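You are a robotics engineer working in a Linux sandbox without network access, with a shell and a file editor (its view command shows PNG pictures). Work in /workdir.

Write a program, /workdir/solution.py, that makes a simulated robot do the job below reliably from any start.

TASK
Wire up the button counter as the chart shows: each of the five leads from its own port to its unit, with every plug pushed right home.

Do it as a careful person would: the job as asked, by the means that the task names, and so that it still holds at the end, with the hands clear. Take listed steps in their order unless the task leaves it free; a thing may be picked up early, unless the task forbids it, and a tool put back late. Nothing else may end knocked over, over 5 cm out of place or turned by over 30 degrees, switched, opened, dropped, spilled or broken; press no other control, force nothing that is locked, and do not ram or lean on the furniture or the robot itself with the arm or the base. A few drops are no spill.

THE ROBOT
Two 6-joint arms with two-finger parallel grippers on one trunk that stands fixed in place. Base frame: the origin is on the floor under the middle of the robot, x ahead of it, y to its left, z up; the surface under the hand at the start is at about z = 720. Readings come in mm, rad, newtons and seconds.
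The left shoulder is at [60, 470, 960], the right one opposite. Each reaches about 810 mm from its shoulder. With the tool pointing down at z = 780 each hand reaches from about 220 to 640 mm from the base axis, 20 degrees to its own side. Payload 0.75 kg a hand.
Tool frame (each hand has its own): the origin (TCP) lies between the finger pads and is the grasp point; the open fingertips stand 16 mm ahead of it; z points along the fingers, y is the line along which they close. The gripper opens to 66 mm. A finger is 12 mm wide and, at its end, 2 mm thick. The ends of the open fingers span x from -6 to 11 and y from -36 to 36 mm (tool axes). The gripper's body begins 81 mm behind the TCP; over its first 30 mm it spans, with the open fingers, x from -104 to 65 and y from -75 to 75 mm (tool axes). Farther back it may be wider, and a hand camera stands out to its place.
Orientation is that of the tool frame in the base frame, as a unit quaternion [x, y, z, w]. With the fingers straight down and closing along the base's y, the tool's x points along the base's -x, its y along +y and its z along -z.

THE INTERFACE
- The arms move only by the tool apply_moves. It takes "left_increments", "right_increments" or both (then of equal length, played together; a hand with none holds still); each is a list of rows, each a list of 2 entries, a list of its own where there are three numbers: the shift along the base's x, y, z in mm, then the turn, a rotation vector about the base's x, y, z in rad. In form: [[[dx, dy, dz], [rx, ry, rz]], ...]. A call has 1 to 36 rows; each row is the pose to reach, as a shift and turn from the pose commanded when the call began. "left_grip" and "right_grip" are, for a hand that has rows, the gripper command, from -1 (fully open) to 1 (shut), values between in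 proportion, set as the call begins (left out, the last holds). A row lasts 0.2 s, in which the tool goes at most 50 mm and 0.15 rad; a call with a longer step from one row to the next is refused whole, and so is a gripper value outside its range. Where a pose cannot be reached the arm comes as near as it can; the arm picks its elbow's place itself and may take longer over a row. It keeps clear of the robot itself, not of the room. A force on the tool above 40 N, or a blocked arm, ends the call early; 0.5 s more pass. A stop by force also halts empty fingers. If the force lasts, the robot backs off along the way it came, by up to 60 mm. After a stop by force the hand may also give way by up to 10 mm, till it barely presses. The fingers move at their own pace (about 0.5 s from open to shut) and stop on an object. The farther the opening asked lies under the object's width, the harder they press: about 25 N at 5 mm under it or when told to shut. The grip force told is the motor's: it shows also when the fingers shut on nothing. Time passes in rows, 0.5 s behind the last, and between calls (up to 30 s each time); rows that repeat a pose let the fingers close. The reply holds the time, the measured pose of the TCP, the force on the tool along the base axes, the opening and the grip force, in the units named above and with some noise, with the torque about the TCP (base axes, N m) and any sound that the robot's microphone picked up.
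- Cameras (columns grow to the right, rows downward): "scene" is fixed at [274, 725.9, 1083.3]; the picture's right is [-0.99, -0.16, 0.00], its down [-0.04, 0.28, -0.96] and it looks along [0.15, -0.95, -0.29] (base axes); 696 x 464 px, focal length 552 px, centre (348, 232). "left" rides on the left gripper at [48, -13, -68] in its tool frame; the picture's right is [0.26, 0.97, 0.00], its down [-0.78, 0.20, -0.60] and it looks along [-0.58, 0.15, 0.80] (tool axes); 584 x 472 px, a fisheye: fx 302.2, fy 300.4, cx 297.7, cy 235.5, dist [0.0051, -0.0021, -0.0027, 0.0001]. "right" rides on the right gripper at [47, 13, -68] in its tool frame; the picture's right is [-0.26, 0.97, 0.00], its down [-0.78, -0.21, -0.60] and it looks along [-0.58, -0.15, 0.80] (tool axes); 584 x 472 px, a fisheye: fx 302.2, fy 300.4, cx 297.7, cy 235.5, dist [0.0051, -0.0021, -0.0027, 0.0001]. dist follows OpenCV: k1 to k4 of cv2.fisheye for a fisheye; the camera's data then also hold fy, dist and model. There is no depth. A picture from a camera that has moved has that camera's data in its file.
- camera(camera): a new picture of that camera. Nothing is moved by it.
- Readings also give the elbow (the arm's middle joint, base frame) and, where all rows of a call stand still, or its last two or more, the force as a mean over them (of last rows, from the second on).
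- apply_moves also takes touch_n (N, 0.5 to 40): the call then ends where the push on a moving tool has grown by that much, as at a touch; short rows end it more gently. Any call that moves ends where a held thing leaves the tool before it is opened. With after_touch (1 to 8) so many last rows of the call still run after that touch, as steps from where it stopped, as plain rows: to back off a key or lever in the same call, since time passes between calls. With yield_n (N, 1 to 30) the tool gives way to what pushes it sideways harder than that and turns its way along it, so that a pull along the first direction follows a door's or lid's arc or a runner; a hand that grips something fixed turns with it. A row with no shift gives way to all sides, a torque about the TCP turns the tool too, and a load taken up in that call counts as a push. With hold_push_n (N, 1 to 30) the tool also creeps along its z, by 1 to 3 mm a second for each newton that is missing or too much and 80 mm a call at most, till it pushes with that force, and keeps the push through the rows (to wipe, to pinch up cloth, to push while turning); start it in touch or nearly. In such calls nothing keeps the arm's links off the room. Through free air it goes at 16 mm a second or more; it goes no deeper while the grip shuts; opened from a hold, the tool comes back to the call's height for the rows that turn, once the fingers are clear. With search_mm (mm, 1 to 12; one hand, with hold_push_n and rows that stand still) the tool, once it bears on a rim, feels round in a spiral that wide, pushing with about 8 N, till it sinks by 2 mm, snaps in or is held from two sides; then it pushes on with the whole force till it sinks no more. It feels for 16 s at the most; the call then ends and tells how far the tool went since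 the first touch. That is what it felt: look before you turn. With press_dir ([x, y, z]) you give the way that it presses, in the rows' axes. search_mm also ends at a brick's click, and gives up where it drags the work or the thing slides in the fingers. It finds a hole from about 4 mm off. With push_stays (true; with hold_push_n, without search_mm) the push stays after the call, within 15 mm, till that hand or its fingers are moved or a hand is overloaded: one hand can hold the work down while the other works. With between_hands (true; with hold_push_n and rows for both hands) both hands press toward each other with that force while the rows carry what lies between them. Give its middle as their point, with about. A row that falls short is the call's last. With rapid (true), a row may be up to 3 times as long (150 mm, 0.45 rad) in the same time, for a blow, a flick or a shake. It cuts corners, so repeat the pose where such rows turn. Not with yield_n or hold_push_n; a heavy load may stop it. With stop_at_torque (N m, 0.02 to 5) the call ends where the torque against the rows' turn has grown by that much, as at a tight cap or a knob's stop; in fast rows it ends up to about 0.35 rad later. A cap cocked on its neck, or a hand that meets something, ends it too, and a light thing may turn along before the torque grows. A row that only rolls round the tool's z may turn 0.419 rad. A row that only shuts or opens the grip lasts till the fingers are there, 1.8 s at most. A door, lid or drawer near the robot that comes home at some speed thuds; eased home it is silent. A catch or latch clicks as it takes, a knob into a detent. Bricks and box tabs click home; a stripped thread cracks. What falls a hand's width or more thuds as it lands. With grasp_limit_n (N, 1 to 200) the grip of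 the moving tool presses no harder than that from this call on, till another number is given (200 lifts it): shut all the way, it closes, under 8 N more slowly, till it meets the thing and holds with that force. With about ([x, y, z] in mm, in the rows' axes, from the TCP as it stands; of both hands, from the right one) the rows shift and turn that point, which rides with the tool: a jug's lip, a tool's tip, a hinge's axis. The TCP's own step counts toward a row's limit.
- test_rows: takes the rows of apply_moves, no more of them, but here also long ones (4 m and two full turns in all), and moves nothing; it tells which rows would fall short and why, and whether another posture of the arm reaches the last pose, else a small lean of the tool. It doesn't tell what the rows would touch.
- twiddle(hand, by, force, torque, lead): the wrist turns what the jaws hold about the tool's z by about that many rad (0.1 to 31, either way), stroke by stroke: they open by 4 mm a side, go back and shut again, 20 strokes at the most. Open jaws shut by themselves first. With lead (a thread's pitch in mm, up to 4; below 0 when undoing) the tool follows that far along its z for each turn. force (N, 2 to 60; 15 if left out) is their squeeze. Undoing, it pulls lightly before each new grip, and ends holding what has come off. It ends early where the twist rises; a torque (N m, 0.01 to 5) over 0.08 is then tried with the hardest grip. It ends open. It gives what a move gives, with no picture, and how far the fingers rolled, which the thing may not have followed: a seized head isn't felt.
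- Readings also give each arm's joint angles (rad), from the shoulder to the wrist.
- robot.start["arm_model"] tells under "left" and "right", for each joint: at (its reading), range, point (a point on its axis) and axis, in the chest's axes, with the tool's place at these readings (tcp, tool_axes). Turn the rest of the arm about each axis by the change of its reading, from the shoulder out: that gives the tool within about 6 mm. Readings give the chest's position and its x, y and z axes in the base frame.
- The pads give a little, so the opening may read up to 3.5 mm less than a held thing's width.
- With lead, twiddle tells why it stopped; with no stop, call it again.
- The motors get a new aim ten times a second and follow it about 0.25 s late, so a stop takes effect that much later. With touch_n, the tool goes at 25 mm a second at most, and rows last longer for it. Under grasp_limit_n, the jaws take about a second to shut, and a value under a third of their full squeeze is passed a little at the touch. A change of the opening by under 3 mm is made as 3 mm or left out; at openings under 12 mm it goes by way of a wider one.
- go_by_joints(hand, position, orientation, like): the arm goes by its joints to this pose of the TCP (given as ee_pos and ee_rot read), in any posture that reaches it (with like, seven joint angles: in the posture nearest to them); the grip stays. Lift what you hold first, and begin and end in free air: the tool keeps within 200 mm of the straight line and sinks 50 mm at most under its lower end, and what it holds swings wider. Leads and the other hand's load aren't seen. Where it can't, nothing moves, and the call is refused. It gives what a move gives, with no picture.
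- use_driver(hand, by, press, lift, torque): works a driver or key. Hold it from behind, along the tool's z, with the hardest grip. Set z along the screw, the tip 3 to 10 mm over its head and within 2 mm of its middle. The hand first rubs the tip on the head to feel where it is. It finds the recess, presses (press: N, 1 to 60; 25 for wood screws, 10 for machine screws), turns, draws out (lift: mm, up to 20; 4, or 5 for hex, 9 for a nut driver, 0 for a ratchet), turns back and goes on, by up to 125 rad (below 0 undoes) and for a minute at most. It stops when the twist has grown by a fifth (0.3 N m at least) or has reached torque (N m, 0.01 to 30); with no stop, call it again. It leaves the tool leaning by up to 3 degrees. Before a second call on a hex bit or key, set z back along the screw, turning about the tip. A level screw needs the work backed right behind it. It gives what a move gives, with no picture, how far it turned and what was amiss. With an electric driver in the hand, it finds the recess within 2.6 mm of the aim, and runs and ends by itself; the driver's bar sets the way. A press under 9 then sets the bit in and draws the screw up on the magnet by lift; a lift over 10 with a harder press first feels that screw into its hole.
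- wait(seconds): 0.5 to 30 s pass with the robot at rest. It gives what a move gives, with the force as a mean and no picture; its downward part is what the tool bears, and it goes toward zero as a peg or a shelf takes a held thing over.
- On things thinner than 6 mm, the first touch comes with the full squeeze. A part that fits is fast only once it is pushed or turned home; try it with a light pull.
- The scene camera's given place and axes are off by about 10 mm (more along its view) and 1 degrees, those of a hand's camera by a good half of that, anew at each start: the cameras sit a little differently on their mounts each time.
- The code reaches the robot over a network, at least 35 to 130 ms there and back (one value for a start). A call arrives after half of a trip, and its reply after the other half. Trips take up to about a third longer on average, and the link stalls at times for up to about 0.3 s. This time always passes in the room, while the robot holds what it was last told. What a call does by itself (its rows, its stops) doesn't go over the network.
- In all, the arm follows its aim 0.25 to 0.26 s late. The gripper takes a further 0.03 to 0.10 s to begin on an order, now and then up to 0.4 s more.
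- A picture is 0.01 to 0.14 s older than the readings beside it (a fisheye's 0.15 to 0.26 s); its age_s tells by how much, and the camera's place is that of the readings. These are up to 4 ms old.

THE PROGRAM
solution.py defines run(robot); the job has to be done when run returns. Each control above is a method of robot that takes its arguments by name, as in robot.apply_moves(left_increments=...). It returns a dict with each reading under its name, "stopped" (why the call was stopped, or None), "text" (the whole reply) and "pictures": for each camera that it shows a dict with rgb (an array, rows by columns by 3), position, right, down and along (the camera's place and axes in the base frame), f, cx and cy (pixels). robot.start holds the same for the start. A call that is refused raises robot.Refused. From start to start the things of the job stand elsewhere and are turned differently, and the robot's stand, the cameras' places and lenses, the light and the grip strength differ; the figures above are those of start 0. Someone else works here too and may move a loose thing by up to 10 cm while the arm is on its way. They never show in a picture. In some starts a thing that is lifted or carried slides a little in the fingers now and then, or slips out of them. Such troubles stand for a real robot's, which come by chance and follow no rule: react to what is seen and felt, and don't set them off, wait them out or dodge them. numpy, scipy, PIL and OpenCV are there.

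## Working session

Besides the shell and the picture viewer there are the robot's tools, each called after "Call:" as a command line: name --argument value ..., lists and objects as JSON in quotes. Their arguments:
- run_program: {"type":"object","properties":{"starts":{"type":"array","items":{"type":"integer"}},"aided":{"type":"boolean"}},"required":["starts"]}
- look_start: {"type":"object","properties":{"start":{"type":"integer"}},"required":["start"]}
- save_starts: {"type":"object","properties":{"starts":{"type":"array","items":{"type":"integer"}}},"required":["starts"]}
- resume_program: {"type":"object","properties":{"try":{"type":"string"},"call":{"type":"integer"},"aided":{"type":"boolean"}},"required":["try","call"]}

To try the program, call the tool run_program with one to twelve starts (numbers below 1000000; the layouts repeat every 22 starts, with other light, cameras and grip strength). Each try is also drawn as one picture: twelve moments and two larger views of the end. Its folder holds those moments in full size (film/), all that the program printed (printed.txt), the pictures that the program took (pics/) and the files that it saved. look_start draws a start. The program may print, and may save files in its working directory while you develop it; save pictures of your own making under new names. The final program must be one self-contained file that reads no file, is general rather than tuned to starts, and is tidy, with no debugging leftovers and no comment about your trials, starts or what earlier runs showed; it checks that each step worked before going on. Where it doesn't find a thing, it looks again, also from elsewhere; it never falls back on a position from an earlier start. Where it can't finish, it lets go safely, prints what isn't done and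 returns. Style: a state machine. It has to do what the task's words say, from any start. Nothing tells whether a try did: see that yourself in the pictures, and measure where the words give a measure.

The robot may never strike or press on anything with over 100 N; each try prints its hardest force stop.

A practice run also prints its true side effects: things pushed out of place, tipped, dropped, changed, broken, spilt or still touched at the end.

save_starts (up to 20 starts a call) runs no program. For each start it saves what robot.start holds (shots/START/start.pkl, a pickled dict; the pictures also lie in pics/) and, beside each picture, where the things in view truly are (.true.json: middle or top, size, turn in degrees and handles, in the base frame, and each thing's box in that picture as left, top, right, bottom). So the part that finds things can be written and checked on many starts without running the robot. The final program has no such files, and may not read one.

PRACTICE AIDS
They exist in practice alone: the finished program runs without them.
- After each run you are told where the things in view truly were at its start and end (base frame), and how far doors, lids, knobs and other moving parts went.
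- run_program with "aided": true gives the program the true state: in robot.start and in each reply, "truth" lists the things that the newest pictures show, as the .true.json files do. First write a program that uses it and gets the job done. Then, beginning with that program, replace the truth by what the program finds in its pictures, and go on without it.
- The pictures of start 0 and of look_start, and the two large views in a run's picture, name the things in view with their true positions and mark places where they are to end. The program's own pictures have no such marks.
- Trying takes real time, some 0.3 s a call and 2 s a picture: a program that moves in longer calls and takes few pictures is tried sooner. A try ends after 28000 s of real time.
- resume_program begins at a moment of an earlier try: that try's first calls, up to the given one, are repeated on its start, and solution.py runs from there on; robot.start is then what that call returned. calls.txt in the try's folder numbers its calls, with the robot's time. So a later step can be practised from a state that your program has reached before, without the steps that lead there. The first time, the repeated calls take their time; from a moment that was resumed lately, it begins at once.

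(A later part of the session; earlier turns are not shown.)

```bash
cd /workdir && cat src/e_plan.py
```

```text
# ---------------------------------------------------------------- choosing what to take, and how

class Grasp(NamedTuple):
    """A way to take a lying plug: how far behind its front, how the hand is turned (degrees), and
    how far the fingertips stay above the table. A high grasp passes over cables that lie beside the plug."""

    back: int
    lean: float
    roll: float
    flip: float
    clear: float

    @property
    def by_cable(self):
        return self.back > BODY_LENGTH

    @property
    def firm(self):
        """Whether a plug that is held this way can be pushed into a port."""
        return 10 < self.back < 21 and abs(self.roll) + self.lean / 2 < 28 and not self.flip and self.clear < 2

    @property
    def cost(self):
        return ((0.5 + self.back / 150 if self.by_cable else abs(self.back - 15) / 14)
                + abs(self.lean - 20) / 50 + (self.roll / 18) ** 2 + self.flip / 180
                + (self.clear > 2) * (0.5 + (self.lean + 2 * abs(self.roll)) / 30))

    def opening(self, lead):
        return 20 if self.by_cable else lead.width + (7 if self.roll else 10)

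    def tool(self, lead, spot):
        """The tool's pose for a spot on a lead; the spot's x points toward the pin."""
        pose = turn(self.flip, 0, self.roll) @ turn(0, 180 - self.lean)
        lowest = apply(pose, np.vstack(fingers(self.opening(lead))))[:, 2].min()
        return spot @ pose @ shift(z=(self.clear - BODY_HEIGHT / 2 - lowest) / pose[2, 2])


GRASPS = [Grasp(*choice) for choice in (
    *product((15, 11, 20, 5, 26), (4, 11, 18, 26, 34), (0, -10, 10, -18, 18, -28, 28), (0, 180), (0.7, 5.2)),
    *product(range(50, 231, 12), (4, 18, 34), (0,), (0, 180), (-0.3,)))]


class Plan(NamedTuple):
    """A plug to take at a spot, and the slide along the table that frees it from under other leads.
    Unless it goes `direct` to its port, it is only to be laid down somewhere handier."""

    plug: Plug
    port: Port
    arm: Arm
    grasp: Grasp
    spot: np.ndarray
    slide: np.ndarray
    direct: bool

    @property
    def tool(self):
        return self.grasp.tool(self.plug.lead, self.spot)


def squared(hold, grasp):
    """A plug's pose in the tool once the pads have centred it and turned it flat against them."""
    spot, side = (hold @ shift(-grasp.back))[:3, 3] * [1, 0, 1], np.array([0, -1 if grasp.flip else 1, 0])
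    along = unit(hold[:3, 0] * [1, 0, 1])
    return pose_of(np.array([along, side, np.cross(along, side)]).T, spot) @ shift(grasp.back)


def gripped_well(hold, highest):
    """Whether the pads bear on the middle of a plug's body, at most so far above its axis."""
    x, _, z = apply(inv(hold), [3, 0, 14])
    return -26 < x < -10 and z < highest


def at_port(port, x=0.0, y=0.0, z=0.0, roll=0.0):
    """A plug's pose that is so far from home in a port."""
    return shift(x, port.y + y, z) @ turn(0, 0, roll)


def showing(lead, port, roll):
    """Where a plug is held in front of its port to be measured, with the bare table behind it."""
    return at_port(port, -lead.pin - 95, 0, 28, roll)


def best_roll(arm, lead, port, hold):
    """The handiest roll about the pin for putting in a plug that has the pose `hold` in the tool, with its cost."""
    options = [(np.inf, 0)]
    for roll in (0,) if lead.keyed else (0, -15, 15, -30, 30):
        tools = [pose @ inv(hold) for pose in (at_port(port, roll=roll), showing(lead, port, roll))]
        strain = max(arm.strain(tools[0]), arm.strain(tools[1]) - 0.3)
        if strain < 1 and not collides(tools[0], lead.width):
            options.append((1.5 * strain ** 2 + abs(roll) / 60, roll))
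    return min(options)


def course(lead, first, second, stiffness):
    """Points on the curve that a lead is likely to take between plugs at two poses; the second one may give way."""
    t = np.linspace(0, 1, 40)[:, None]
    weights = np.c_[(1 - t) ** 3, 3 * t * (1 - t) ** 2, 3 * t ** 2 * (1 - t), t ** 3]
    for reach in range(40, 500, 10):
        curve = weights @ np.vstack([apply(first, [[-42, 0, 0], [-42 - reach, 0, 0]]),
                                     apply(second, [[-42 - stiffness * reach, 0, 0], [-42, 0, 0]])])[:, :2]
        if np.linalg.norm(np.diff(curve, axis=0), axis=1).sum() > lead.length - 20:
            break
    return curve


class Planner:
    """Weighs the ways to take each loose plug.

    The counter's own ports are served first, so that no lead closes a loop over the plugs that lie before them.
    """

    MOVING_COST, UNIT_PORT_COST = 3.0, 3.5

    def __init__(self, arms, table, wanted):
        self.arms, self.table, self.wanted = arms, table, wanted
        self.setbacks, self.port_costs, self.left = [], {}, []

    def _partner(self, plug):
        return next((other for other in self.table.plugs_of(plug.lead) if other is not plug), None)

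    def _port(self, plug):
        """The port that a plug belongs in: the left plug of a lead goes to its left port."""
        ports, partner = self.wanted[plug.lead], self._partner(plug)
        divide = partner.middle[1] if partner else np.mean([port.y for port in ports])
        return ports[0] if plug.middle[1] > divide else ports[-1]

    def _port_cost(self, arm, lead, port, lean):
        if (arm, port, lean) not in self.port_costs:
            hold = inv(shift(-15) @ turn(0, 180 - lean) @ shift(z=-15))
            self.port_costs[arm, port, lean] = best_roll(arm, lead, port, hold)[0]
        return self.port_costs[arm, port, lean]

    def _hindrance(self, plug, port):
        """What it costs to serve a port now: its lead may come to lie on loose plugs, or across their way."""
        lead, partner = plug.lead, self._partner(plug)
        if partner:
            curve = course(lead, at_port(port), partner.lying, 0.4)[:30]
        else:
            curve = course(lead, *map(at_port, lead.ports), 1)
        cost = self.UNIT_PORT_COST * (abs(port.y) > 100) + max(0, Table.EDGE + 20 - curve[:, 0].min()) / 30
        for other in self.table.plugs:
            if other.lead is not lead:
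                body = apply(other.lying, [[[0, 0, 0]], [[-25, 0, 0]], [[-50, 0, 0]]])[..., :2]
                cost += 2 * np.exp(-(np.linalg.norm(curve - body, axis=2).min() / 35) ** 2)
                cost += 0.4 * ((other.middle[1] - port.y) * (self._port(other).y - port.y) < 0)
        return cost

    def _clutter(self, lead, points, directions):
        """For each mm along a trail: other leads beside the plug or its cable, those over it, and its own colour."""
        across = np.arange(-16, 17)
        strip = points[:, None] + across[:, None] * (directions[:, None, ::-1] * [-1, 1])
        others = np.clip(2 * cv2.blur(self.table.read(self.table.others(lead), strip), (3, 3)) - 0.8, 0, 1)
        own = self.table.read(self.table.maps[lead], strip)
        beside = (others * (np.abs(across) < np.where(TRAIL > 42, 12, lead.width / 2 + 7)[:, None])).max(1)
        over = (others[:, 15:18].mean(1) > np.maximum(0.4, own[:, 15:18].mean(1))) & (TRAIL > -lead.pin)
        return beside, over, own[:, 13:20].max(1)

    def _ways(self, plug):
        """The grasps of a plug, each with its spot, its slide, and how much other leads are in its way."""
        points, directions = self.table.trail(plug)
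        beside, over, own = self._clutter(plug.lead, points, directions)
        crossings = TRAIL[over]
        for back, grasps in groupby(GRASPS, lambda grasp: grasp.back):
            zone, index = np.abs(TRAIL - back) < 11, back - TRAIL[0]
            if back < BODY_LENGTH and plug.fitted:
                spot = plug.lying @ shift(-back)
            elif back > BODY_LENGTH and own[zone].mean() > 0.6:
                spot = shift(*points[index], LYING) @ turn(np.degrees(np.arctan2(*directions[index, ::-1])))
            else:
                continue
            ahead, behind = crossings[crossings < back - 9], crossings[crossings >= back - 9].min(initial=999) - back
            length = ahead.max() + plug.lead.pin + 12 if len(ahead) else 20 * (behind > 120)
            length = min(length, 130) if plug.fitted else 110
            slid = spot[:2, 3] - length * spot[:2, 0]
            slid[0] = np.clip(slid[0], min(spot[0, 3], Table.EDGE + 30), -60 if length > 20 else max(spot[0, 3], -60))
            snag = 5 * np.clip(1.3 - (behind - length) / 80, 0, 1) + 3 * (behind < 11) + length / 150
            for grasp in grasps:
                yield grasp, spot, np.r_[slid - spot[:2, 3], 0], snag, beside[zone].mean() * (0.25 if grasp.clear > 2 else 1)

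    def _options(self, plug, busy):
        """The plans for one plug, with their costs short of what the arm's reach adds."""
        lead, port = plug.lead, self._port(plug)
        setbacks = [old.grasp for old in self.setbacks if old.plug.lead is lead and old.plug.near(plug.middle, 25)]
        order = self._hindrance(plug, port) + 2 * (not plug.fitted) - 0.5 * plug.inspected
        for grasp, spot, slide, snag, clutter in self._ways(plug):
            cost = order + grasp.cost + snag + 4 * clutter
            cost += sum(0.3 + 1.2 * (abs(old.back - grasp.back) < 14) + 0.5 * (old == grasp) for old in setbacks)
            for arm in self.arms:
                plan, switch = Plan(plug, port, arm, grasp, spot, slide, False), 0.3 * (arm is not busy)
                yield cost + switch + self.MOVING_COST, plan
                if grasp.firm and plug.flat and clutter < 0.15:
                    yield cost + switch + self._port_cost(arm, lead, port, grasp.lean), plan._replace(direct=True)

    def _reach_cost(self, arm, tool, opening):
        seated = [[-BODY_LENGTH - 12, 0, port.y - 7, port.y + 7, 6]
                  for lead in LEADS for port in lead.ports if port not in self.wanted[lead]]
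        obstacles, above = np.vstack([OBSTACLES, *seated]), tool @ shift(z=-90)
        if collides(tool, opening, obstacles) or collides(above, 50):
            return np.inf
        strain = arm.strain(tool)
        return np.inf if strain > 1 or arm.strain(above) > 1.3 else strain ** 2

    def choose(self, busy):
        """The cheapest plan, or None. `busy` is the arm that is at work already."""
        options = [option for plug in self.table.plugs for option in self._options(plug, busy)]
        best, least = None, np.inf
        for cost, plan in sorted(options, key=lambda option: option[0]):
            if cost >= least:
                break
            cost += self._reach_cost(plan.arm, plan.tool, plan.grasp.opening(plan.plug.lead))
            if cost < least and self._reach_cost(plan.arm, shift(*plan.slide) @ plan.tool, 12) < np.inf:
                best, least = plan, cost
        return best

    def place(self, plan, hold, lifted):
        """A clear place for a held plug, near the pose it was lifted from, where it can be taken to a port; or None."""
        lead, table, here = plan.plug.lead, self.table, (lifted @ BODY_MIDDLE)[:2, 3]
        room = cv2.distanceTransform(np.uint8(cv2.blur(table.others(lead), (3, 3)) < 0.4), cv2.DIST_L2, 3)
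        anchors = [np.array([-50, port.y]) for port in lead.ports if port not in self.wanted[lead]]
        self.left.append((lead, plan.plug.middle[:2]))
        options = []
        for x, y, yaw in product(range(-240, -69, 20), range(-480, 361, 20), range(-120, 121, 20)):
            pose = shift(x, y, LYING) @ turn(yaw) @ inv(BODY_MIDDLE)
            axis = apply(pose, [[-back, 0, 0] for back in range(-lead.pin, max(plan.grasp.back, 70), 10)])
            stretch = sum(max(0, np.linalg.norm(axis[-1, :2] - anchor) + 100 - lead.length) for anchor in anchors)
            cost = np.clip(28 - table.read(room, axis), 0, None).max() / 6 + stretch / 20
            cost += np.hypot(*([x, y] - here)) / 150 + abs(heading(inv(lifted) @ pose)) / 120 + abs(x + 140) / 200
            cost += sum(1.5 for other, place in self.left if other is lead and np.hypot(*([x, y] - place)) < 25)
            options.append((cost, pose))
        best, least = None, np.inf
        for cost, pose in sorted(options, key=lambda option: option[0]):
            if cost >= least:
                break
            cost += self._reach_cost(plan.arm, pose @ inv(hold), 30)
            if cost < least:
                cost += self._next_cost(lead, plan.port, pose)
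            if cost < least:
                best, least = pose, cost
        return best

    def _next_cost(self, lead, port, pose):
        """How handy a plug that lies at a pose is to put into its port."""
        costs = [4.0]
        for arm, lean in product(self.arms, (11, 26)):
            cost = self._port_cost(arm, lead, port, lean)
            if cost < min(costs):
                tool = Grasp(15, lean, 0, 0, 0.7).tool(lead, pose @ shift(-15))
                costs.append(cost + 2 * self._reach_cost(arm, tool, lead.width + 10))
        return min(costs)
```

```bash
cd /workdir && cat src/f_job.py
```

```text
# ---------------------------------------------------------------- the job

# Poses of the hands (x, y, z, yaw, lean): for learning the arms' errors from the print, and for overlooking the table.
TOURS = {
    "right": [(-110, -40, 60, 0, 42), (-90, -60, 40, 75, 25), (-90, -150, 60, 5, 35),
              (-80, -40, 40, -45, 25), (-70, -10, 25, 10, 35), (-70, -270, 60, -10, 25)],
    "left": [(-110, 130, 60, -15, 42), (-90, 110, 40, -65, 25), (-80, 200, 70, -5, 38),
             (-80, 160, 40, 25, 30), (-70, 100, 25, -10, 38), (-70, 300, 60, -10, 35)],
}
OVERLOOKS = [(x, y, 210, 0, lean) for y in (-330, -60, 230) for x, lean in ((-150, 10), (-240, 0))]

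# Where a pin is aimed, try after try, in steps of what its socket forgives.
AIMS = [(0, 0), (0, 0), (0, 1), (0, -1), (1, 0), (-1, 0), (0.7, 1.7), (-0.7, -1.7), (-0.7, 1.7), (0.7, -1.7)]

# How a plug is worked in, row by row, as a lift and a roll (degrees): a round one is twisted, a keyed one rocked.
TWIST = [(-1, 4), (-1, 7), (0, 3), (1, -4), (1, -7), (0, -3), (0, 0)]
ROCK = [(-2, 0), (-2, 0), (2, 0), (2, 0), (-2, 0), (-2, 0), (2, 0), (2, 0), (0, 0)]
STILL = [(0, 0)] * 2


class Seating:
    """A plug that is in a port: how it was held, the push that snapped it home, and how far it stands out."""

    def __init__(self, plan, hold, roll):
        self.plan, self.hold, self.roll = plan, hold, roll
        self.snap_force, self.gap, self.pushes = None, 0.0, 0
        self.home = self.checked = False


class Job:
    """The state machine. Each state is a method that returns the next one."""

    MOST_STEPS, MOST_BLIND_SURVEYS, MOST_PUSHES = 450, 4, 5
    HARDEST_PUSH = 25.0

    def __init__(self, robot):
        self.rig, self.table = Rig(robot), Table()
        self.wanted, self.seatings = {lead: list(lead.ports) for lead in LEADS}, {}
        self.planner = Planner(self.rig.arms, self.table, self.wanted)
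        self.arm, self.focus, self.blind_surveys = self.rig.arms[1], np.array([-150, 230]), 0
        # The plug at hand: its pose in the tool, the tool's pose where it was lifted, and how putting it in goes.
        self.plan = self.hold = self.lifted = self.aim = self.snap_force = None
        self.roll = self.misses = 0

    def run(self):
        state = self.calibrate
        for _ in range(self.MOST_STEPS):
            try:
                state = state()
            except self.rig.robot.Refused as refusal:
                print("A call was refused:", refusal)
                state = self.recover
            if state is None:
                break
        self.finish()

    # -- helpers

    @property
    def lead(self):
        return self.plan.plug.lead

    def park(self):
        self.arm.travel(hand_pose(-220, 70 + 400 * self.arm.sign, 170, 0, 5), opening=66)

    def use(self, arm):
        """One arm works at a time, while the other waits at its own side."""
        if arm is not self.arm:
            self.park()
            self.arm = arm
        return arm

    def look_at_table(self):
        picture = self.arm.look()
        self.table.update(picture, self.arm.camera(picture), self.wanted)
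        return picture

    def confirm(self, point):
        """Whether a plug of the lead at hand is known to lie at a point; it then counts as inspected."""
        seen = [plug for plug in self.table.plugs_of(self.lead) if plug.near(point, 25)]
        for plug in seen:
            plug.inspected = True
        return bool(seen)

    def holds_plug(self):
        return self.arm.width > BODY_HEIGHT - 2.5

    def holds_anything(self):
        return self.arm.width > 1

    def let_go(self):
        """Opens the fingers a little and draws them off along their length."""
        self.arm.grip(max(self.arm.width, self.lead.width) + 10)
        self.arm.move(self.arm.pose @ shift(z=-60))

    def lay(self, tool):
        """Lays what is held on the table with the tool at about this pose, and looks where the plug has got to."""
        arm = self.arm
        tool = shift(z=max(0.5, 1 - PORT_HEIGHT - apply(tool, np.vstack(fingers(30)))[:, 2].min())) @ tool
        self.focus = (tool @ self.hold @ BODY_MIDDLE)[:2, 3]
        if not arm.travel(shift(z=25) @ tool, height=40) and self.holds_anything():
            return False
        arm.move(tool)
        self.let_go()
        arm.move(tool @ shift(z=-90), opening=50)
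        self.look_at_table()
        self.confirm(self.focus)
        return True

    def setback(self):
        self.planner.setbacks.append(self.plan)

    def tip(self):
        """Where the held plug's tip is: how deep in the port, and how far (y, z) aside of its middle."""
        return apply(self.arm.pose @ self.hold, [self.lead.pin, 0, 0]) - [0, self.plan.port.y, 0]

    def on_line(self):
        return self.holds_plug() and np.linalg.norm(self.tip()[1:]) < 5.8

    def tool_at(self, depth, y=0.0, z=0.0, roll=0.0):
        """The tool's pose that puts the held plug's tip there."""
        return at_port(self.plan.port, depth - self.lead.pin, y, z, self.roll + roll) @ inv(self.hold)

    def press(self, force, still=False, aim=(0, 0)):
        """Pushes the held plug on, and listens for its snap. Returns how deep it is."""
        depth, motion = max(self.tip()[0], 0) + 1, STILL if still else ROCK if self.lead.keyed else TWIST
        poses = [self.tool_at(depth, aim[0], aim[1] + lift, roll) for lift, roll in motion]
        self.arm.press(poses, [0, self.plan.port.y, 0], force)
        if self.arm.reply.get("heard") and self.tip()[0] > self.lead.pin - 5:
            self.snap_force = self.snap_force or force
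        return self.tip()[0]

    def ease_off(self):
        self.arm.press([self.arm.pose], [0, self.plan.port.y, 0], 0)

    def seated(self):
        """The pose of the plug in the port at hand by a new picture, or None if none is seen there."""
        picture = self.arm.look()
        self.rig.sight(picture)
        return fit_seated(picture, self.lead, at_port(self.plan.port, roll=self.roll))

    # -- states

    def calibrate(self):
        """Each hand looks at the units' print from several sides, and again from elsewhere if it sees too little."""
        for arm in self.rig.arms:
            self.use(arm)
            for offset in (shift(), shift(-25, -20 * arm.sign, 15), shift(-10, 30 * arm.sign, 30)):
                if len(arm.sightings) < 5:
                    for view in TOURS[arm.side]:
                        arm.travel(offset @ hand_pose(*view), height=0, opening=66)
                        self.rig.sight(arm.look())
            if len(arm.sightings) < 5:
                print("The counter and its units were not found.")
                return None
        return self.survey

    def survey(self):
        """Overlooks the table till all loose plugs are known; a hidden one is sought along its cable.

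        Each survey that follows a fruitless one looks from other places.
        """
        offset = shift(0, 45 * (-1) ** self.blind_surveys, -60) if self.blind_surveys else shift()
        yaw = 25 * ((self.blind_surveys + 1) // 2) * (-1) ** self.blind_surveys
        for x, y, z, _, lean in sorted(OVERLOOKS, key=lambda view: np.hypot(*(view[:2] - self.focus))):
            if len(self.table.plugs) == sum(map(len, self.wanted.values())):
                break
            self.use(self.rig.arms[int(y > 100)]).travel(offset @ hand_pose(x, y, z, yaw, lean), opening=66)
            self.look_at_table()
        for lead, ports in self.wanted.items():
            known = [plug.middle for plug in self.table.plugs_of(lead)]
            known += [np.array([-70, port.y]) for port in lead.ports if port not in ports]
            if len(known) < 2:
                self.table.trace_end(lead, *known)
        return self.choose

    def choose(self):
        if not any(self.wanted.values()) or self.blind_surveys > self.MOST_BLIND_SURVEYS:
            return self.check
        plan = self.planner.choose(self.arm)
        if plan is None:
            self.blind_surveys += 1
            for lead in LEADS:
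                self.table.forget(lead)
            return self.survey
        self.plan, self.focus = plan, plan.plug.middle[:2]
        return self.approach if plan.plug.inspected else self.inspect

    def inspect(self):
        """Looks at the chosen plug from above: is it still there, and what lies around it?"""
        plug = self.plan.plug
        self.table.plugs[self.table.plugs.index(plug)] = Plug(plug.lead, plug.lying)
        if not self.use(self.plan.arm).travel(self.plan.tool @ shift(z=-90), opening=50):
            self.setback()
            return self.survey
        self.rig.sight(self.look_at_table())
        return self.choose if self.confirm(plug.middle) else self.survey

    def approach(self):
        """Comes down toward the plug or its cable, and corrects the aim by a close look."""
        plug, grasp, arm = self.plan.plug, self.plan.grasp, self.use(self.plan.arm)
        plug.inspected = False
        arm.travel(self.plan.tool @ shift(z=-90), opening=grasp.opening(self.lead))
        for height in (80, 45) if grasp.by_cable else (35,):
            arm.move(self.plan.tool @ shift(z=-height))
            if grasp.by_cable:
                self.look_at_table()
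                spot = self.table.align(self.lead, self.plan.spot)
            else:
                picture = arm.look()
                pose, share = fit_plug(picture, arm.camera(picture), self.lead, plug.pose, [2, 2, 1.5, 6, 3, 4])
                spot = Plug(self.lead, pose).lying @ shift(-grasp.back) if share > 0.35 else None
            if spot is None or collides(grasp.tool(self.lead, spot) @ shift(z=-3), 0):
                self.setback()
                arm.move(self.plan.tool @ shift(z=-90))
                return self.survey
            self.plan = self.plan._replace(spot=spot)
        return self.grasp

    def grasp(self):
        """Sets the fingers down on both sides, shuts them and checks what they have got."""
        arm, lead, grasp, tool = self.arm, self.lead, self.plan.grasp, self.plan.tool
        for height in (22, 10, 0):
            arm.move(tool @ shift(z=-height))
        if arm.pose[2, 3] - tool[2, 3] > 1:
            arm.move(shift(z=-0.5) @ tool)
        above = arm.pose[2, 3] - tool[2, 3]
        if above < 7:
            arm.grip(0)
        widest = np.hypot(lead.width, BODY_HEIGHT)
        if not (self.holds_anything() if grasp.by_cable else self.holds_plug()) or arm.width > widest:
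            self.setback()
            self.let_go()
            return self.survey
        self.hold = squared(inv(arm.pose) @ self.plan.spot @ shift(grasp.back), grasp)
        if not gripped_well(self.hold, 4) or lead.keyed and abs(arm.width + 1 - lead.width) > 1.2:
            self.plan = self.plan._replace(direct=False)
        for seating in self.seatings.values():
            seating.checked = False
        self.table.forget(lead)
        return self.lift

    def lift(self):
        """Draws the plug from under any lead that lies on it, raises it, and looks whether it came free."""
        arm, tool = self.arm, self.plan.tool
        self.lifted, self.misses = shift(*self.plan.slide) @ tool, 0
        arm.move(shift(z=5) @ tool)
        if not arm.travel(shift(z=6) @ self.lifted, height=-50):
            self.lifted = tool
            return self.put_back
        if not arm.travel(shift(z=75 if self.plan.direct else 55) @ self.lifted, height=-50):
            return self.put_back
        if self.holds_plug() and not self.plan.grasp.by_cable and draped(arm.look(), self.lead, self.hold):
            return self.put_back
        return self.present if self.plan.direct else self.set_down

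    def present(self):
        """Holds the plug in front of its port and measures how it sits in the fingers."""
        arm, lead, port = self.arm, self.lead, self.plan.port
        cost, self.roll = best_roll(arm, lead, port, self.hold)
        if cost == np.inf or self.misses == len(AIMS) or not self.holds_plug():
            return self.set_down
        if not arm.travel(showing(lead, port, self.roll) @ inv(self.hold), height=0 if self.misses else 45):
            return self.put_back
        hold, share = fit_held(arm.look(), lead, self.hold)
        if share < 0.3 or not gripped_well(hold, 5) or not self.holds_plug():
            return self.set_down
        self.hold = hold
        return self.line_up

    def line_up(self):
        """Brings the pin up to the socket."""
        arm, forgiven = self.arm, 1.2 if self.lead.keyed else 2.0
        self.aim = np.array(AIMS[self.misses]) * forgiven
        target = self.aim.astype(float)
        arm.move(self.tool_at(-45, target[0], target[1] + 5), self.tool_at(-24, *target))
        if not arm.reached(self.tool_at(-24)):
            return self.put_back
        self.rig.sight(arm.look())
        for again in range(4):
            for depth in (-24, -13, -3)[not again:]:
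                arm.move(self.tool_at(depth, *target))
            miss = self.tip()[1:] - self.aim
            if np.linalg.norm(miss) < forgiven / 2 or not self.holds_plug():
                break
            target = np.clip(target - 0.7 * miss, -10, 10)
        self.snap_force = None
        return self.enter if self.on_line() else self.back_off

    def enter(self):
        """Feels with a light push whether the pin goes in."""
        for force, least in ((4, -np.inf), (7, -np.inf), (8, 1.7), (11, 2.5), (14, 3.5)):
            depth = self.press(force, force < 8 or force == 8 and self.lead.keyed, self.aim)
            if depth < least or not self.on_line():
                return self.back_off
            if depth > 4.5:
                break
        return self.push

    def push(self):
        """Works the plug in, harder whenever it stalls, till it snaps home; one more push then beds it."""
        seating, depth, force, stalls = self.seatings.get(self.plan.port), self.tip()[0], 10.0, 0
        hardest = self.HARDEST_PUSH
        if seating and seating.snap_force and seating.gap < 3:
            force, hardest, stalls = seating.snap_force, min(hardest, seating.snap_force + 3), 1
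        while not self.snap_force and stalls < 3 and depth < self.lead.pin + 4 and self.on_line():
            gain = self.press(force) - depth
            depth += gain
            if gain < 1.5 and not self.snap_force:
                stalls += force == hardest and gain < 0.7
                force = min(force + 3, hardest)
        if self.snap_force:
            self.press(force)
        return self.release if self.snap_force or seating else self.back_off

    def back_off(self):
        """Draws a plug back that didn't snap home. If it is held fast against that light pull, it is in its port."""
        self.ease_off()
        self.arm.move(shift(-max(self.tip()[0], 0) - 18) @ self.arm.pose)
        self.misses += 1
        return self.release if self.tip()[0] > 1 and self.holds_plug() else self.present

    def release(self):
        """Eases off, lets go and looks whether the plug is home."""
        arm, lead, port = self.arm, self.lead, self.plan.port
        self.ease_off()
        if port in self.wanted[lead]:
            self.wanted[lead].remove(port)
            self.seatings[port] = Seating(self.plan, self.hold, self.roll)
        seating, felt = self.seatings[port], max(0, lead.pin - self.tip()[0])
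        self.let_go()
        arm.move(shift(-5, 0, 5) @ arm.pose, opening=50)
        pose = self.seated()
        seating.gap, seating.pushes = felt if pose is None else -pose[0, 3], seating.pushes + 1
        seating.snap_force = self.snap_force or seating.snap_force
        seating.home = seating.gap < (3 if seating.snap_force else 0.8 if seating.pushes > 1 else -np.inf)
        self.focus, self.blind_surveys = np.array([-150, np.mean([other.y for other in lead.ports])]), 0
        return self.survey if seating.home or seating.pushes >= self.MOST_PUSHES else self.reseat

    def reseat(self):
        """Takes hold of a plug that may stand out of its port, to push it again."""
        seating = self.seatings[self.plan.port]
        lean = np.degrees(np.arcsin(seating.hold[2, 0]))
        self.hold, self.snap_force = inv(shift(-17) @ turn(0, 180 - lean) @ shift(z=-13)), None
        arm, tool = self.use(self.plan.arm), self.tool_at(self.lead.pin - seating.gap)
        arm.travel(tool @ shift(z=-50), opening=self.lead.width + 12)
        for height in (25, 12, 0):
            arm.move(tool @ shift(z=-height))
        arm.grip(0)
        if self.holds_plug():
            return self.push
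        self.wanted[self.lead].append(self.plan.port)
        self.wanted[self.lead].sort(key=self.lead.ports.index)
        del self.seatings[self.plan.port]
        return self.recover

    def set_down(self):
        """Lays the held plug on a clear part of the table, to be taken anew."""
        if not self.holds_anything():
            return self.recover
        place = self.planner.place(self.plan, self.hold, self.lifted @ self.hold)
        return self.survey if place is not None and self.lay(place @ inv(self.hold)) else self.put_back

    def put_back(self):
        """Returns a plug that has caught on something to where it was lifted, which takes the strain off."""
        self.setback()
        return self.survey if self.holds_anything() and self.lay(self.lifted) else self.recover

    def recover(self):
        """After a plug was lost from the fingers: gets clear and seeks it."""
        self.focus = self.arm.pose[:2, 3]
        self.arm.grip(max(self.arm.width + 8, 26))
        self.arm.move(shift(z=max(0, 70 - self.arm.pose[2, 3])) @ self.arm.pose)
        if self.plan:
            self.table.forget(self.lead)
        return self.survey

    def check(self):
        """Looks at every port once more, since a plug may have been pulled; in doubt it is pushed again."""
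        for port, seating in sorted(self.seatings.items(), key=lambda item: (item[1].plan.arm.sign, item[0].y)):
            if seating.checked:
                continue
            seating.checked, self.plan, self.roll = True, seating.plan, seating.roll
            view = shift(-5, 0, 5) @ at_port(port, roll=seating.roll) @ inv(seating.hold) @ shift(z=-60)
            self.use(seating.plan.arm).travel(view, height=40, opening=50)
            pose = self.seated()
            seating.gap = 0.0 if pose is None else -pose[0, 3]
            seating.home = pose is not None and seating.gap < 1 and abs(heading(pose)) < 3
            if not seating.home:
                return self.reseat
        return None

    def finish(self):
        if self.arm.squeeze > 5 and self.holds_anything():
            self.ease_off()
            self.let_go() if self.tip()[0] > 1 else self.put_back()
        self.park()
        missing = [f"{lead.colour} lead at {port.name}" for lead in LEADS for port in lead.ports
                   if port not in self.seatings or not self.seatings[port].home]
        print("Not pushed home: " + ", ".join(missing) if missing else "All five leads are plugged in.")


def run(robot):
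    Job(robot).run()
```

```bash
cd /workdir && cat devsol.py devrun.py brief.py dat.py dataset.py pv.py tmap.py; ls tmp/*.pkl; nproc; free -g
```

```text
"""development wrapper: runs core.Job with logging against the truth (when aided)"""
import sys; sys.path.insert(0,'/workdir')
import core
from exp import *
from core import *
def run(robot,Base=Job,job=None):
    r=Proxy(robot); t0=time.process_time(); w0=time.time()
    class J(Base):
        def O(s):
            b=s.rig.board[:3,3]; return np.array([496.7+50*round((b[0]-497)/50),50*round(b[1]/50),765.5])
        def true(s,lead,P):
            L,pin=LEN[lead.colour]; c=apply(P,[pin-L/2,0,0])
            T=[(np.array(t['centre'])-s.O(),t['yaw']+90,90-t['tilt']) for t in r.truth if t['name']==lead.colour+' plug']
            return c,(min(T,key=lambda t:np.linalg.norm(t[0]-c)) if T else (c*np.nan,np.nan,np.nan))
        def err(s,lead,P):
            c,(m,yaw,pitch)=s.true(lead,P); d=show(P)
            return np.r_[c-m,(d[3]-yaw+180)%360-180,d[4]-pitch].round(1)
        def held(s): return s.err(s.lead,s.arm.pose@s.hold)
        def press(s,force,motion,*a):
            out=super().press(force,motion,*a)
            log('      F %d%s'%(force,'s' if motion is STILL else 'w'),s.tip().round(1),'err',s.held(),s.arm.force,s.arm.reply.get('heard') or '',(s.arm.reply['stopped'] or '')[30:60]); return out
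        def gap(s):
            g=super().gap(); log('      gap',s.plan.port.name,g if g is None else round(g,1),'true',s.err(s.lead,at_port(s.plan.port))); return g
    def wrap(name):
        f=getattr(Base,name)
        def g(s,*a):
            n=r.n; out=f(s,*a); p=s.plan; x=''
            if name=='calibrate': x=(s.rig.board[:3,3],[len(a.sightings) for a in s.rig.arms],float(np.median(s.rig.misfit).round(2)))
            if name=='survey': x=' '.join('%s(%d,%d,%d)%s'%(g.lead.colour[:3],*g.middle[:2],heading(g.pose),'!' if np.abs(s.err(g.lead,g.pose)[:3]).max()>8 else '') for g in s.table.plugs)
            if name=='choose' and p and any(s.wanted.values()): x='%s %s %.2f %s %s %s %s'%(p.plug.lead.colour,show(p.plug.pose).round().astype(int).tolist(),p.plug.score,p.arm.side,tuple(p.grasp),p.port and p.port.name,s.err(p.plug.lead,p.plug.pose).tolist())
            if name in('grasp','present') and s.hold is not None and s.arm.squeeze>5: x='w %.1f/%d err %s roll %d pads %s'%(s.arm.width,s.arm.squeeze,s.held(),s.roll,apply(inv(s.hold),[3,0,14]).round(1))
            log('%4d %-8s'%(n,name),'->',getattr(out,'__name__',None),x); return out
        g.__name__=name; setattr(J,name,g)
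    for name in 'calibrate survey choose inspect grasp present enter push release reseat set_down recover check'.split(): wrap(name)
    j=J(r); run0=Arm._run; held0=core.fit_held; grip0=Arm.grip
    def _run(a,path,lags,*x,**k):
        ok=run0(a,path,lags,*x,**k); miss=np.linalg.norm((a.linkage.forward(path[-1])[0]-a.linkage.forward(a.angles)[0])[:3,3])
        reach=[l for l in a.reply['text'].split('\n') if 'out of reach' in l]
        if not ok or miss>9 or a.reply.get('heard') or reach: log('      call',r.n,'miss %.1f'%miss,show(a.pose)[:3],a.force,a.reply.get('heard') or '',(a.reply['stopped'] or '')[:80],reach[0][-90:] if reach else '')
        return ok
    def held(*a):
        h=held0(*a); log('      held share %.2f'%h[1],'moved',show(inv(a[2])@h[0])); return h
    def grip(a,o):
        ok=grip0(a,o)
        if o==0: log('      shut',a.width,a.squeeze)
        return ok
    Arm._run=_run; core.fit_held=held; Arm.grip=grip
    try: j.run()
    except Exception: log(traceback.format_exc())
    Arm._run=run0; core.fit_held=held0; Arm.grip=grip0
    log('END calls',r.n,'cpu %.0f wall %.0f'%(time.process_time()-t0,time.time()-w0),'grasps',j.grasps,'missing',[p.name for l in LEADS for p in l.ports if p not in j.seatings or not j.seatings[p].home]); r.save()
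"""logging proxy for experiments"""
import pickle, numpy as np, builtins, time, traceback
np.set_printoptions(precision=2,suppress=True,linewidth=220)
def log(*a,**k):
    with open('log.txt','a') as f: builtins.print(*a,file=f,**k)
class Proxy:
    def __init__(s,r): s.r=r; s.start=r.start; s.Refused=r.Refused; s.n=0; s.truth={}; s.out=open('log.pkl','wb'); pickle.dump(('start',{},r.start),s.out); s.last=r.start; s.note(r.start)
    def note(s,rep):
        if rep.get('truth'): s.truth=rep['truth']
    def __getattr__(s,name):
        f=getattr(s.r,name)
        def call(**k):
            s.n+=1; rep=f(**k); s.note(rep); pickle.dump((name,k,rep),s.out)
            if name!='camera': s.last=rep
            return rep
        return call
    def extra(s): return [x for x in s.last['text'].split('\n') if not x.startswith(('left','right','chest','time'))]
    def save(s): s.out.close()
def load_log(run):
    L=[]
    with open(f'/workdir/runs/{run}/log.pkl','rb') as f:
        try:
            while True: L.append(pickle.load(f))
        except EOFError: pass
    return L[0] if isinstance(L[0],list) else L
class Replay:
    """feeds a saved log back to the program"""
    class Refused(Exception): pass
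    def __init__(s,run): s.L=load_log(run); s.start=s.L[0][2]; s.n=0
    def __getattr__(s,name):
        def call(**k):
            s.n+=1; assert s.L[s.n][0]==name,(s.n,name,s.L[s.n][0]); return s.L[s.n][2]
        return call
"""one line per grasp of a run"""
import sys,re
for d in sys.argv[1:]:
    print('==',d); line=''
    for l in open(d+'/log.txt'):
        l=l.rstrip(); w=l.split()
        if not w: continue
        if 'choose   -> grasp' in l:
            if line: print(line)
            m=re.match(r'\s*(\d+) choose\s+-> grasp (\w+) \[(-?\d+), (-?\d+), (-?\d+), (-?\d+).*?\] \S+ (\w)\w+ \((.*?)\) (.*?) \[',l)
            line='%4s %s(%s,%s,%s) %s(%s)>%s:'%(m[1],m[2][:3],m[3],m[4],m[6],m[7],m[8].replace(' ','').replace(',0,0,0.7',''),m[9][:7])
        elif w[0]=='shut': line+=' w'+w[1]
        elif w[0]=='F': line+=' %s:%.0f%s'%(w[1][:-1],float(re.search(r'\[\s*(\S+)',l)[1]),'*' if 'snap' in l else '!' if 'blocked' in l or 'force' in l else '')
        elif w[0]=='gap': m=re.search(r'(\S+) true \[\s*(\S+)',l); line+=' gap%s/%s'%(m[1],m[2])
        elif w[0]=='held': line+=' h'+w[2][1:]
        elif w[0]=='call' and ('stopped' in l or 'reach' in l or 'meet' in l or 'short' in l): line+=' <%s %s>'%(w[1],'force' if 'force on' in l else 'blocked' if 'blocked' in l else 'reach')
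        elif len(w)>3 and w[2]=='->':
            if w[1] in('set_down','recover','reseat'): line+=' '+w[1].upper()
            elif (w[1],w[3])==('enter','present'): line+=' MISS'
            elif (w[1],w[3])==('grasp','choose'): line+=' FAIL'
            elif (w[1],w[3])==('inspect','survey'): line+=' LOST'
            elif (w[1],w[3])==('choose','survey'): line+=' BLIND'
            elif (w[1],w[3])==('choose','check'): print(line); line='     check'
        elif w[0] in('END','Traceback') or 'Error' in l: print(line); line=l
    print(line)
import pickle,glob,types,numpy as np
from core import *
from exp import LEN,show
np.set_printoptions(precision=1,suppress=True,linewidth=200)
LD={l.colour:l for l in LEADS}
def pic(d):
    p=Picture(d['data']); p.free=np.float32(d['free']); p.arm=types.SimpleNamespace(seat=d['seat'],width=d['width'],camera=lambda q:d['camera']); return p
def data(pat='*'):
    for f in sorted(glob.glob(f'/workdir/tmp/data_{pat}.pkl')):
        for d in pickle.load(open(f,'rb'))[0]: d['run']=f.split('data_')[1][:-4]; yield d
def err(d,P):
    L,pin=LEN[d['lead']]; c=apply(P,[pin-L/2,0,0]); T=[t for t in d['truth'] if t[0]==d['lead']]
    if not T: return np.full(5,np.nan)
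    t=min(T,key=lambda t:np.linalg.norm(t[1]-c)); s=show(P); return np.r_[c-t[1],(s[3]-t[2]+180)%360-180,s[4]-t[3]]
"""replays runs with their own core and saves each picture with what the job knew"""
import sys,pickle,numpy as np
from devrun import *; from tmap import old
from exp import LEN
for run in sys.argv[1:]:
    m=old(run[:3]); r=Replay(run); j=m.Job(r); out=[]; look=m.Arm.look
    def L(a):
        p=look(a); f=sys._getframe(1); who=[]
        while f and len(who)<3: who.append(f.f_code.co_name); f=f.f_back
        b=j.rig.board[:3,3]; O=np.array([496.7+50*round((b[0]-497)/50),50*round(b[1]/50),765.5]); rep=r.L[r.n][2]
        if out: out[-1]['camera']=out[-1].pop('p').arm.camera(out[-1].pop('q'))
        out.append(dict(n=r.n,who=who,data=rep['pictures'][a.side],free=p.free>0.5,p=p,q=p,seat=a.seat,width=a.width,pose=a.pose,side=a.side,hold=j.hold,roll=j.roll,
            lead=j.plan and j.plan.plug.lead.colour,port=j.plan and j.plan.port and j.plan.port.y,wanted={l.colour:[q.y for q in w] for l,w in j.wanted.items()},
            truth=[(t['name'].split()[0],np.array(t['centre'])-O,t['yaw']+90,90-t['tilt']) for t in rep.get('truth',[]) if 'plug' in t['name']]))
        return p
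    m.Arm.look=L
    try: j.run()
    except IndexError: pass
    out[-1]['camera']=out[-1].pop('p').arm.camera(out[-1].pop('q'))
    j.rig.robot=None
    rig=dict(offset=j.rig.board_offset,errors=[a.errors for a in j.rig.arms],start=r.start)
    pickle.dump((out,rig),open(f'tmp/data_{run}.pkl','wb')); print(run,len(out))
"""montage of the hand pictures of a run at the given calls (or the next picture after each)"""
import sys,pickle,cv2; from mont import mont
run=sys.argv[1]; L=__import__('devrun').load_log(run); ims=[];lab=[]
for n in map(int,sys.argv[4:]):
    while L[n][0]!='camera': n+=1
    ims.append(L[n][2]['pictures'][L[n][1]['camera']]['rgb'][:350,40:550,::-1].copy()); lab.append('%d %s'%(n,L[n][1]['camera']))
mont(ims,'/workdir/tmp/pv.png',int(sys.argv[2]),float(sys.argv[3]),lab)
"""replays a run's sightings and draws table pictures from above"""
import sys,importlib.util,numpy as np,cv2
from devrun import *
from mont import mont
def old(n):
    spec=importlib.util.spec_from_file_location('old',f'/workdir/cores/core_{n}.py'); m=importlib.util.module_from_spec(spec); spec.loader.exec_module(m); return m
if __name__=='__main__':
    ims=[]
    for run in sys.argv[1:]:
        m=old(run[:3]); r=Replay(run); j=m.Job(r); j.calibrate()
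        X,Y=np.meshgrid(np.arange(20,-400,-1.5),np.arange(640,-720,-1.5),indexing='ij'); P=np.stack([X,Y,0*X-45],-1); out=np.zeros(P.shape,np.float32); best=np.full(X.shape,9.)
        for n in range(r.n,r.n+9):
            name,k,rep=r.L[n]
            if name!='camera': continue
            a=j.rig.arms[k['camera']=='left']; p=m.Picture(rep['pictures'][a.side]); p.angles=a.linkage.inverse(p.read_pose@m.inv(a.mount),np.array(r.L[n-1][2][a.side+'_joint angles'])[m.Linkage.JOINTS])[0]; c=a.camera(p)
            u=p.project(m.apply(m.inv(c),P)); d=np.hypot(X-c[0,3],Y-c[1,3])/c[2,3]+9*~p.shows(u); w=d<best; out[w]=p.sample(u,p.rgb)[w]; best[w]=d[w]
        out=np.ascontiguousarray(out.astype(np.uint8)[...,::-1])
        for x in (-300,-350): cv2.line(out,(0,int((20-x)/1.5)),(2000,int((20-x)/1.5)),(255,0,255),1)
        for y in (400,0,-500,-600): cv2.line(out,(int((640-y)/1.5),0),(int((640-y)/1.5),500),(255,0,255),1)
        ims.append(out)
    mont(ims,'tmp/m.png',2,0.85)
tmp/ba_006_start13.pkl
tmp/ba_006_start3.pkl
tmp/bf_006_start13.pkl
tmp/bf_006_start3.pkl
tmp/body.pkl
tmp/data_023_start17.pkl
tmp/data_023_start3.pkl
tmp/data_024_start0.pkl
tmp/data_024_start1.pkl
tmp/data_024_start2.pkl
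tmp/data_024_start4.pkl
tmp/data_024_start7.pkl
tmp/data_024_start8.pkl
tmp/masks_006_start13.pkl
tmp/masks_006_start3.pkl
tmp/pl_006_start3.pkl
tmp/reg_007_start1.pkl
tmp/reg_007_start10.pkl
tmp/reg_007_start14.pkl
tmp/reg_007_start17.pkl
tmp/reg_007_start5.pkl
tmp/reg_007_start9.pkl
tmp/state_016_start17_226.pkl
tmp/state_016_start17_271.pkl
tmp/state_016_start17_394.pkl
tmp/state_016_start17_428.pkl
tmp/state_016_start17_636.pkl
tmp/state_016_start17_654.pkl
tmp/state_016_start17_701.pkl
tmp/state_016_start17_769.pkl
tmp/state_016_start17_813.pkl
tmp/state_016_start17_832.pkl
tmp/tracks_006_start13.pkl
tmp/tracks_006_start3.pkl
2
               total        used        free      shared  buff/cache   available
Mem:               3           0           3           0           0           3
Swap:              0           0           0
```

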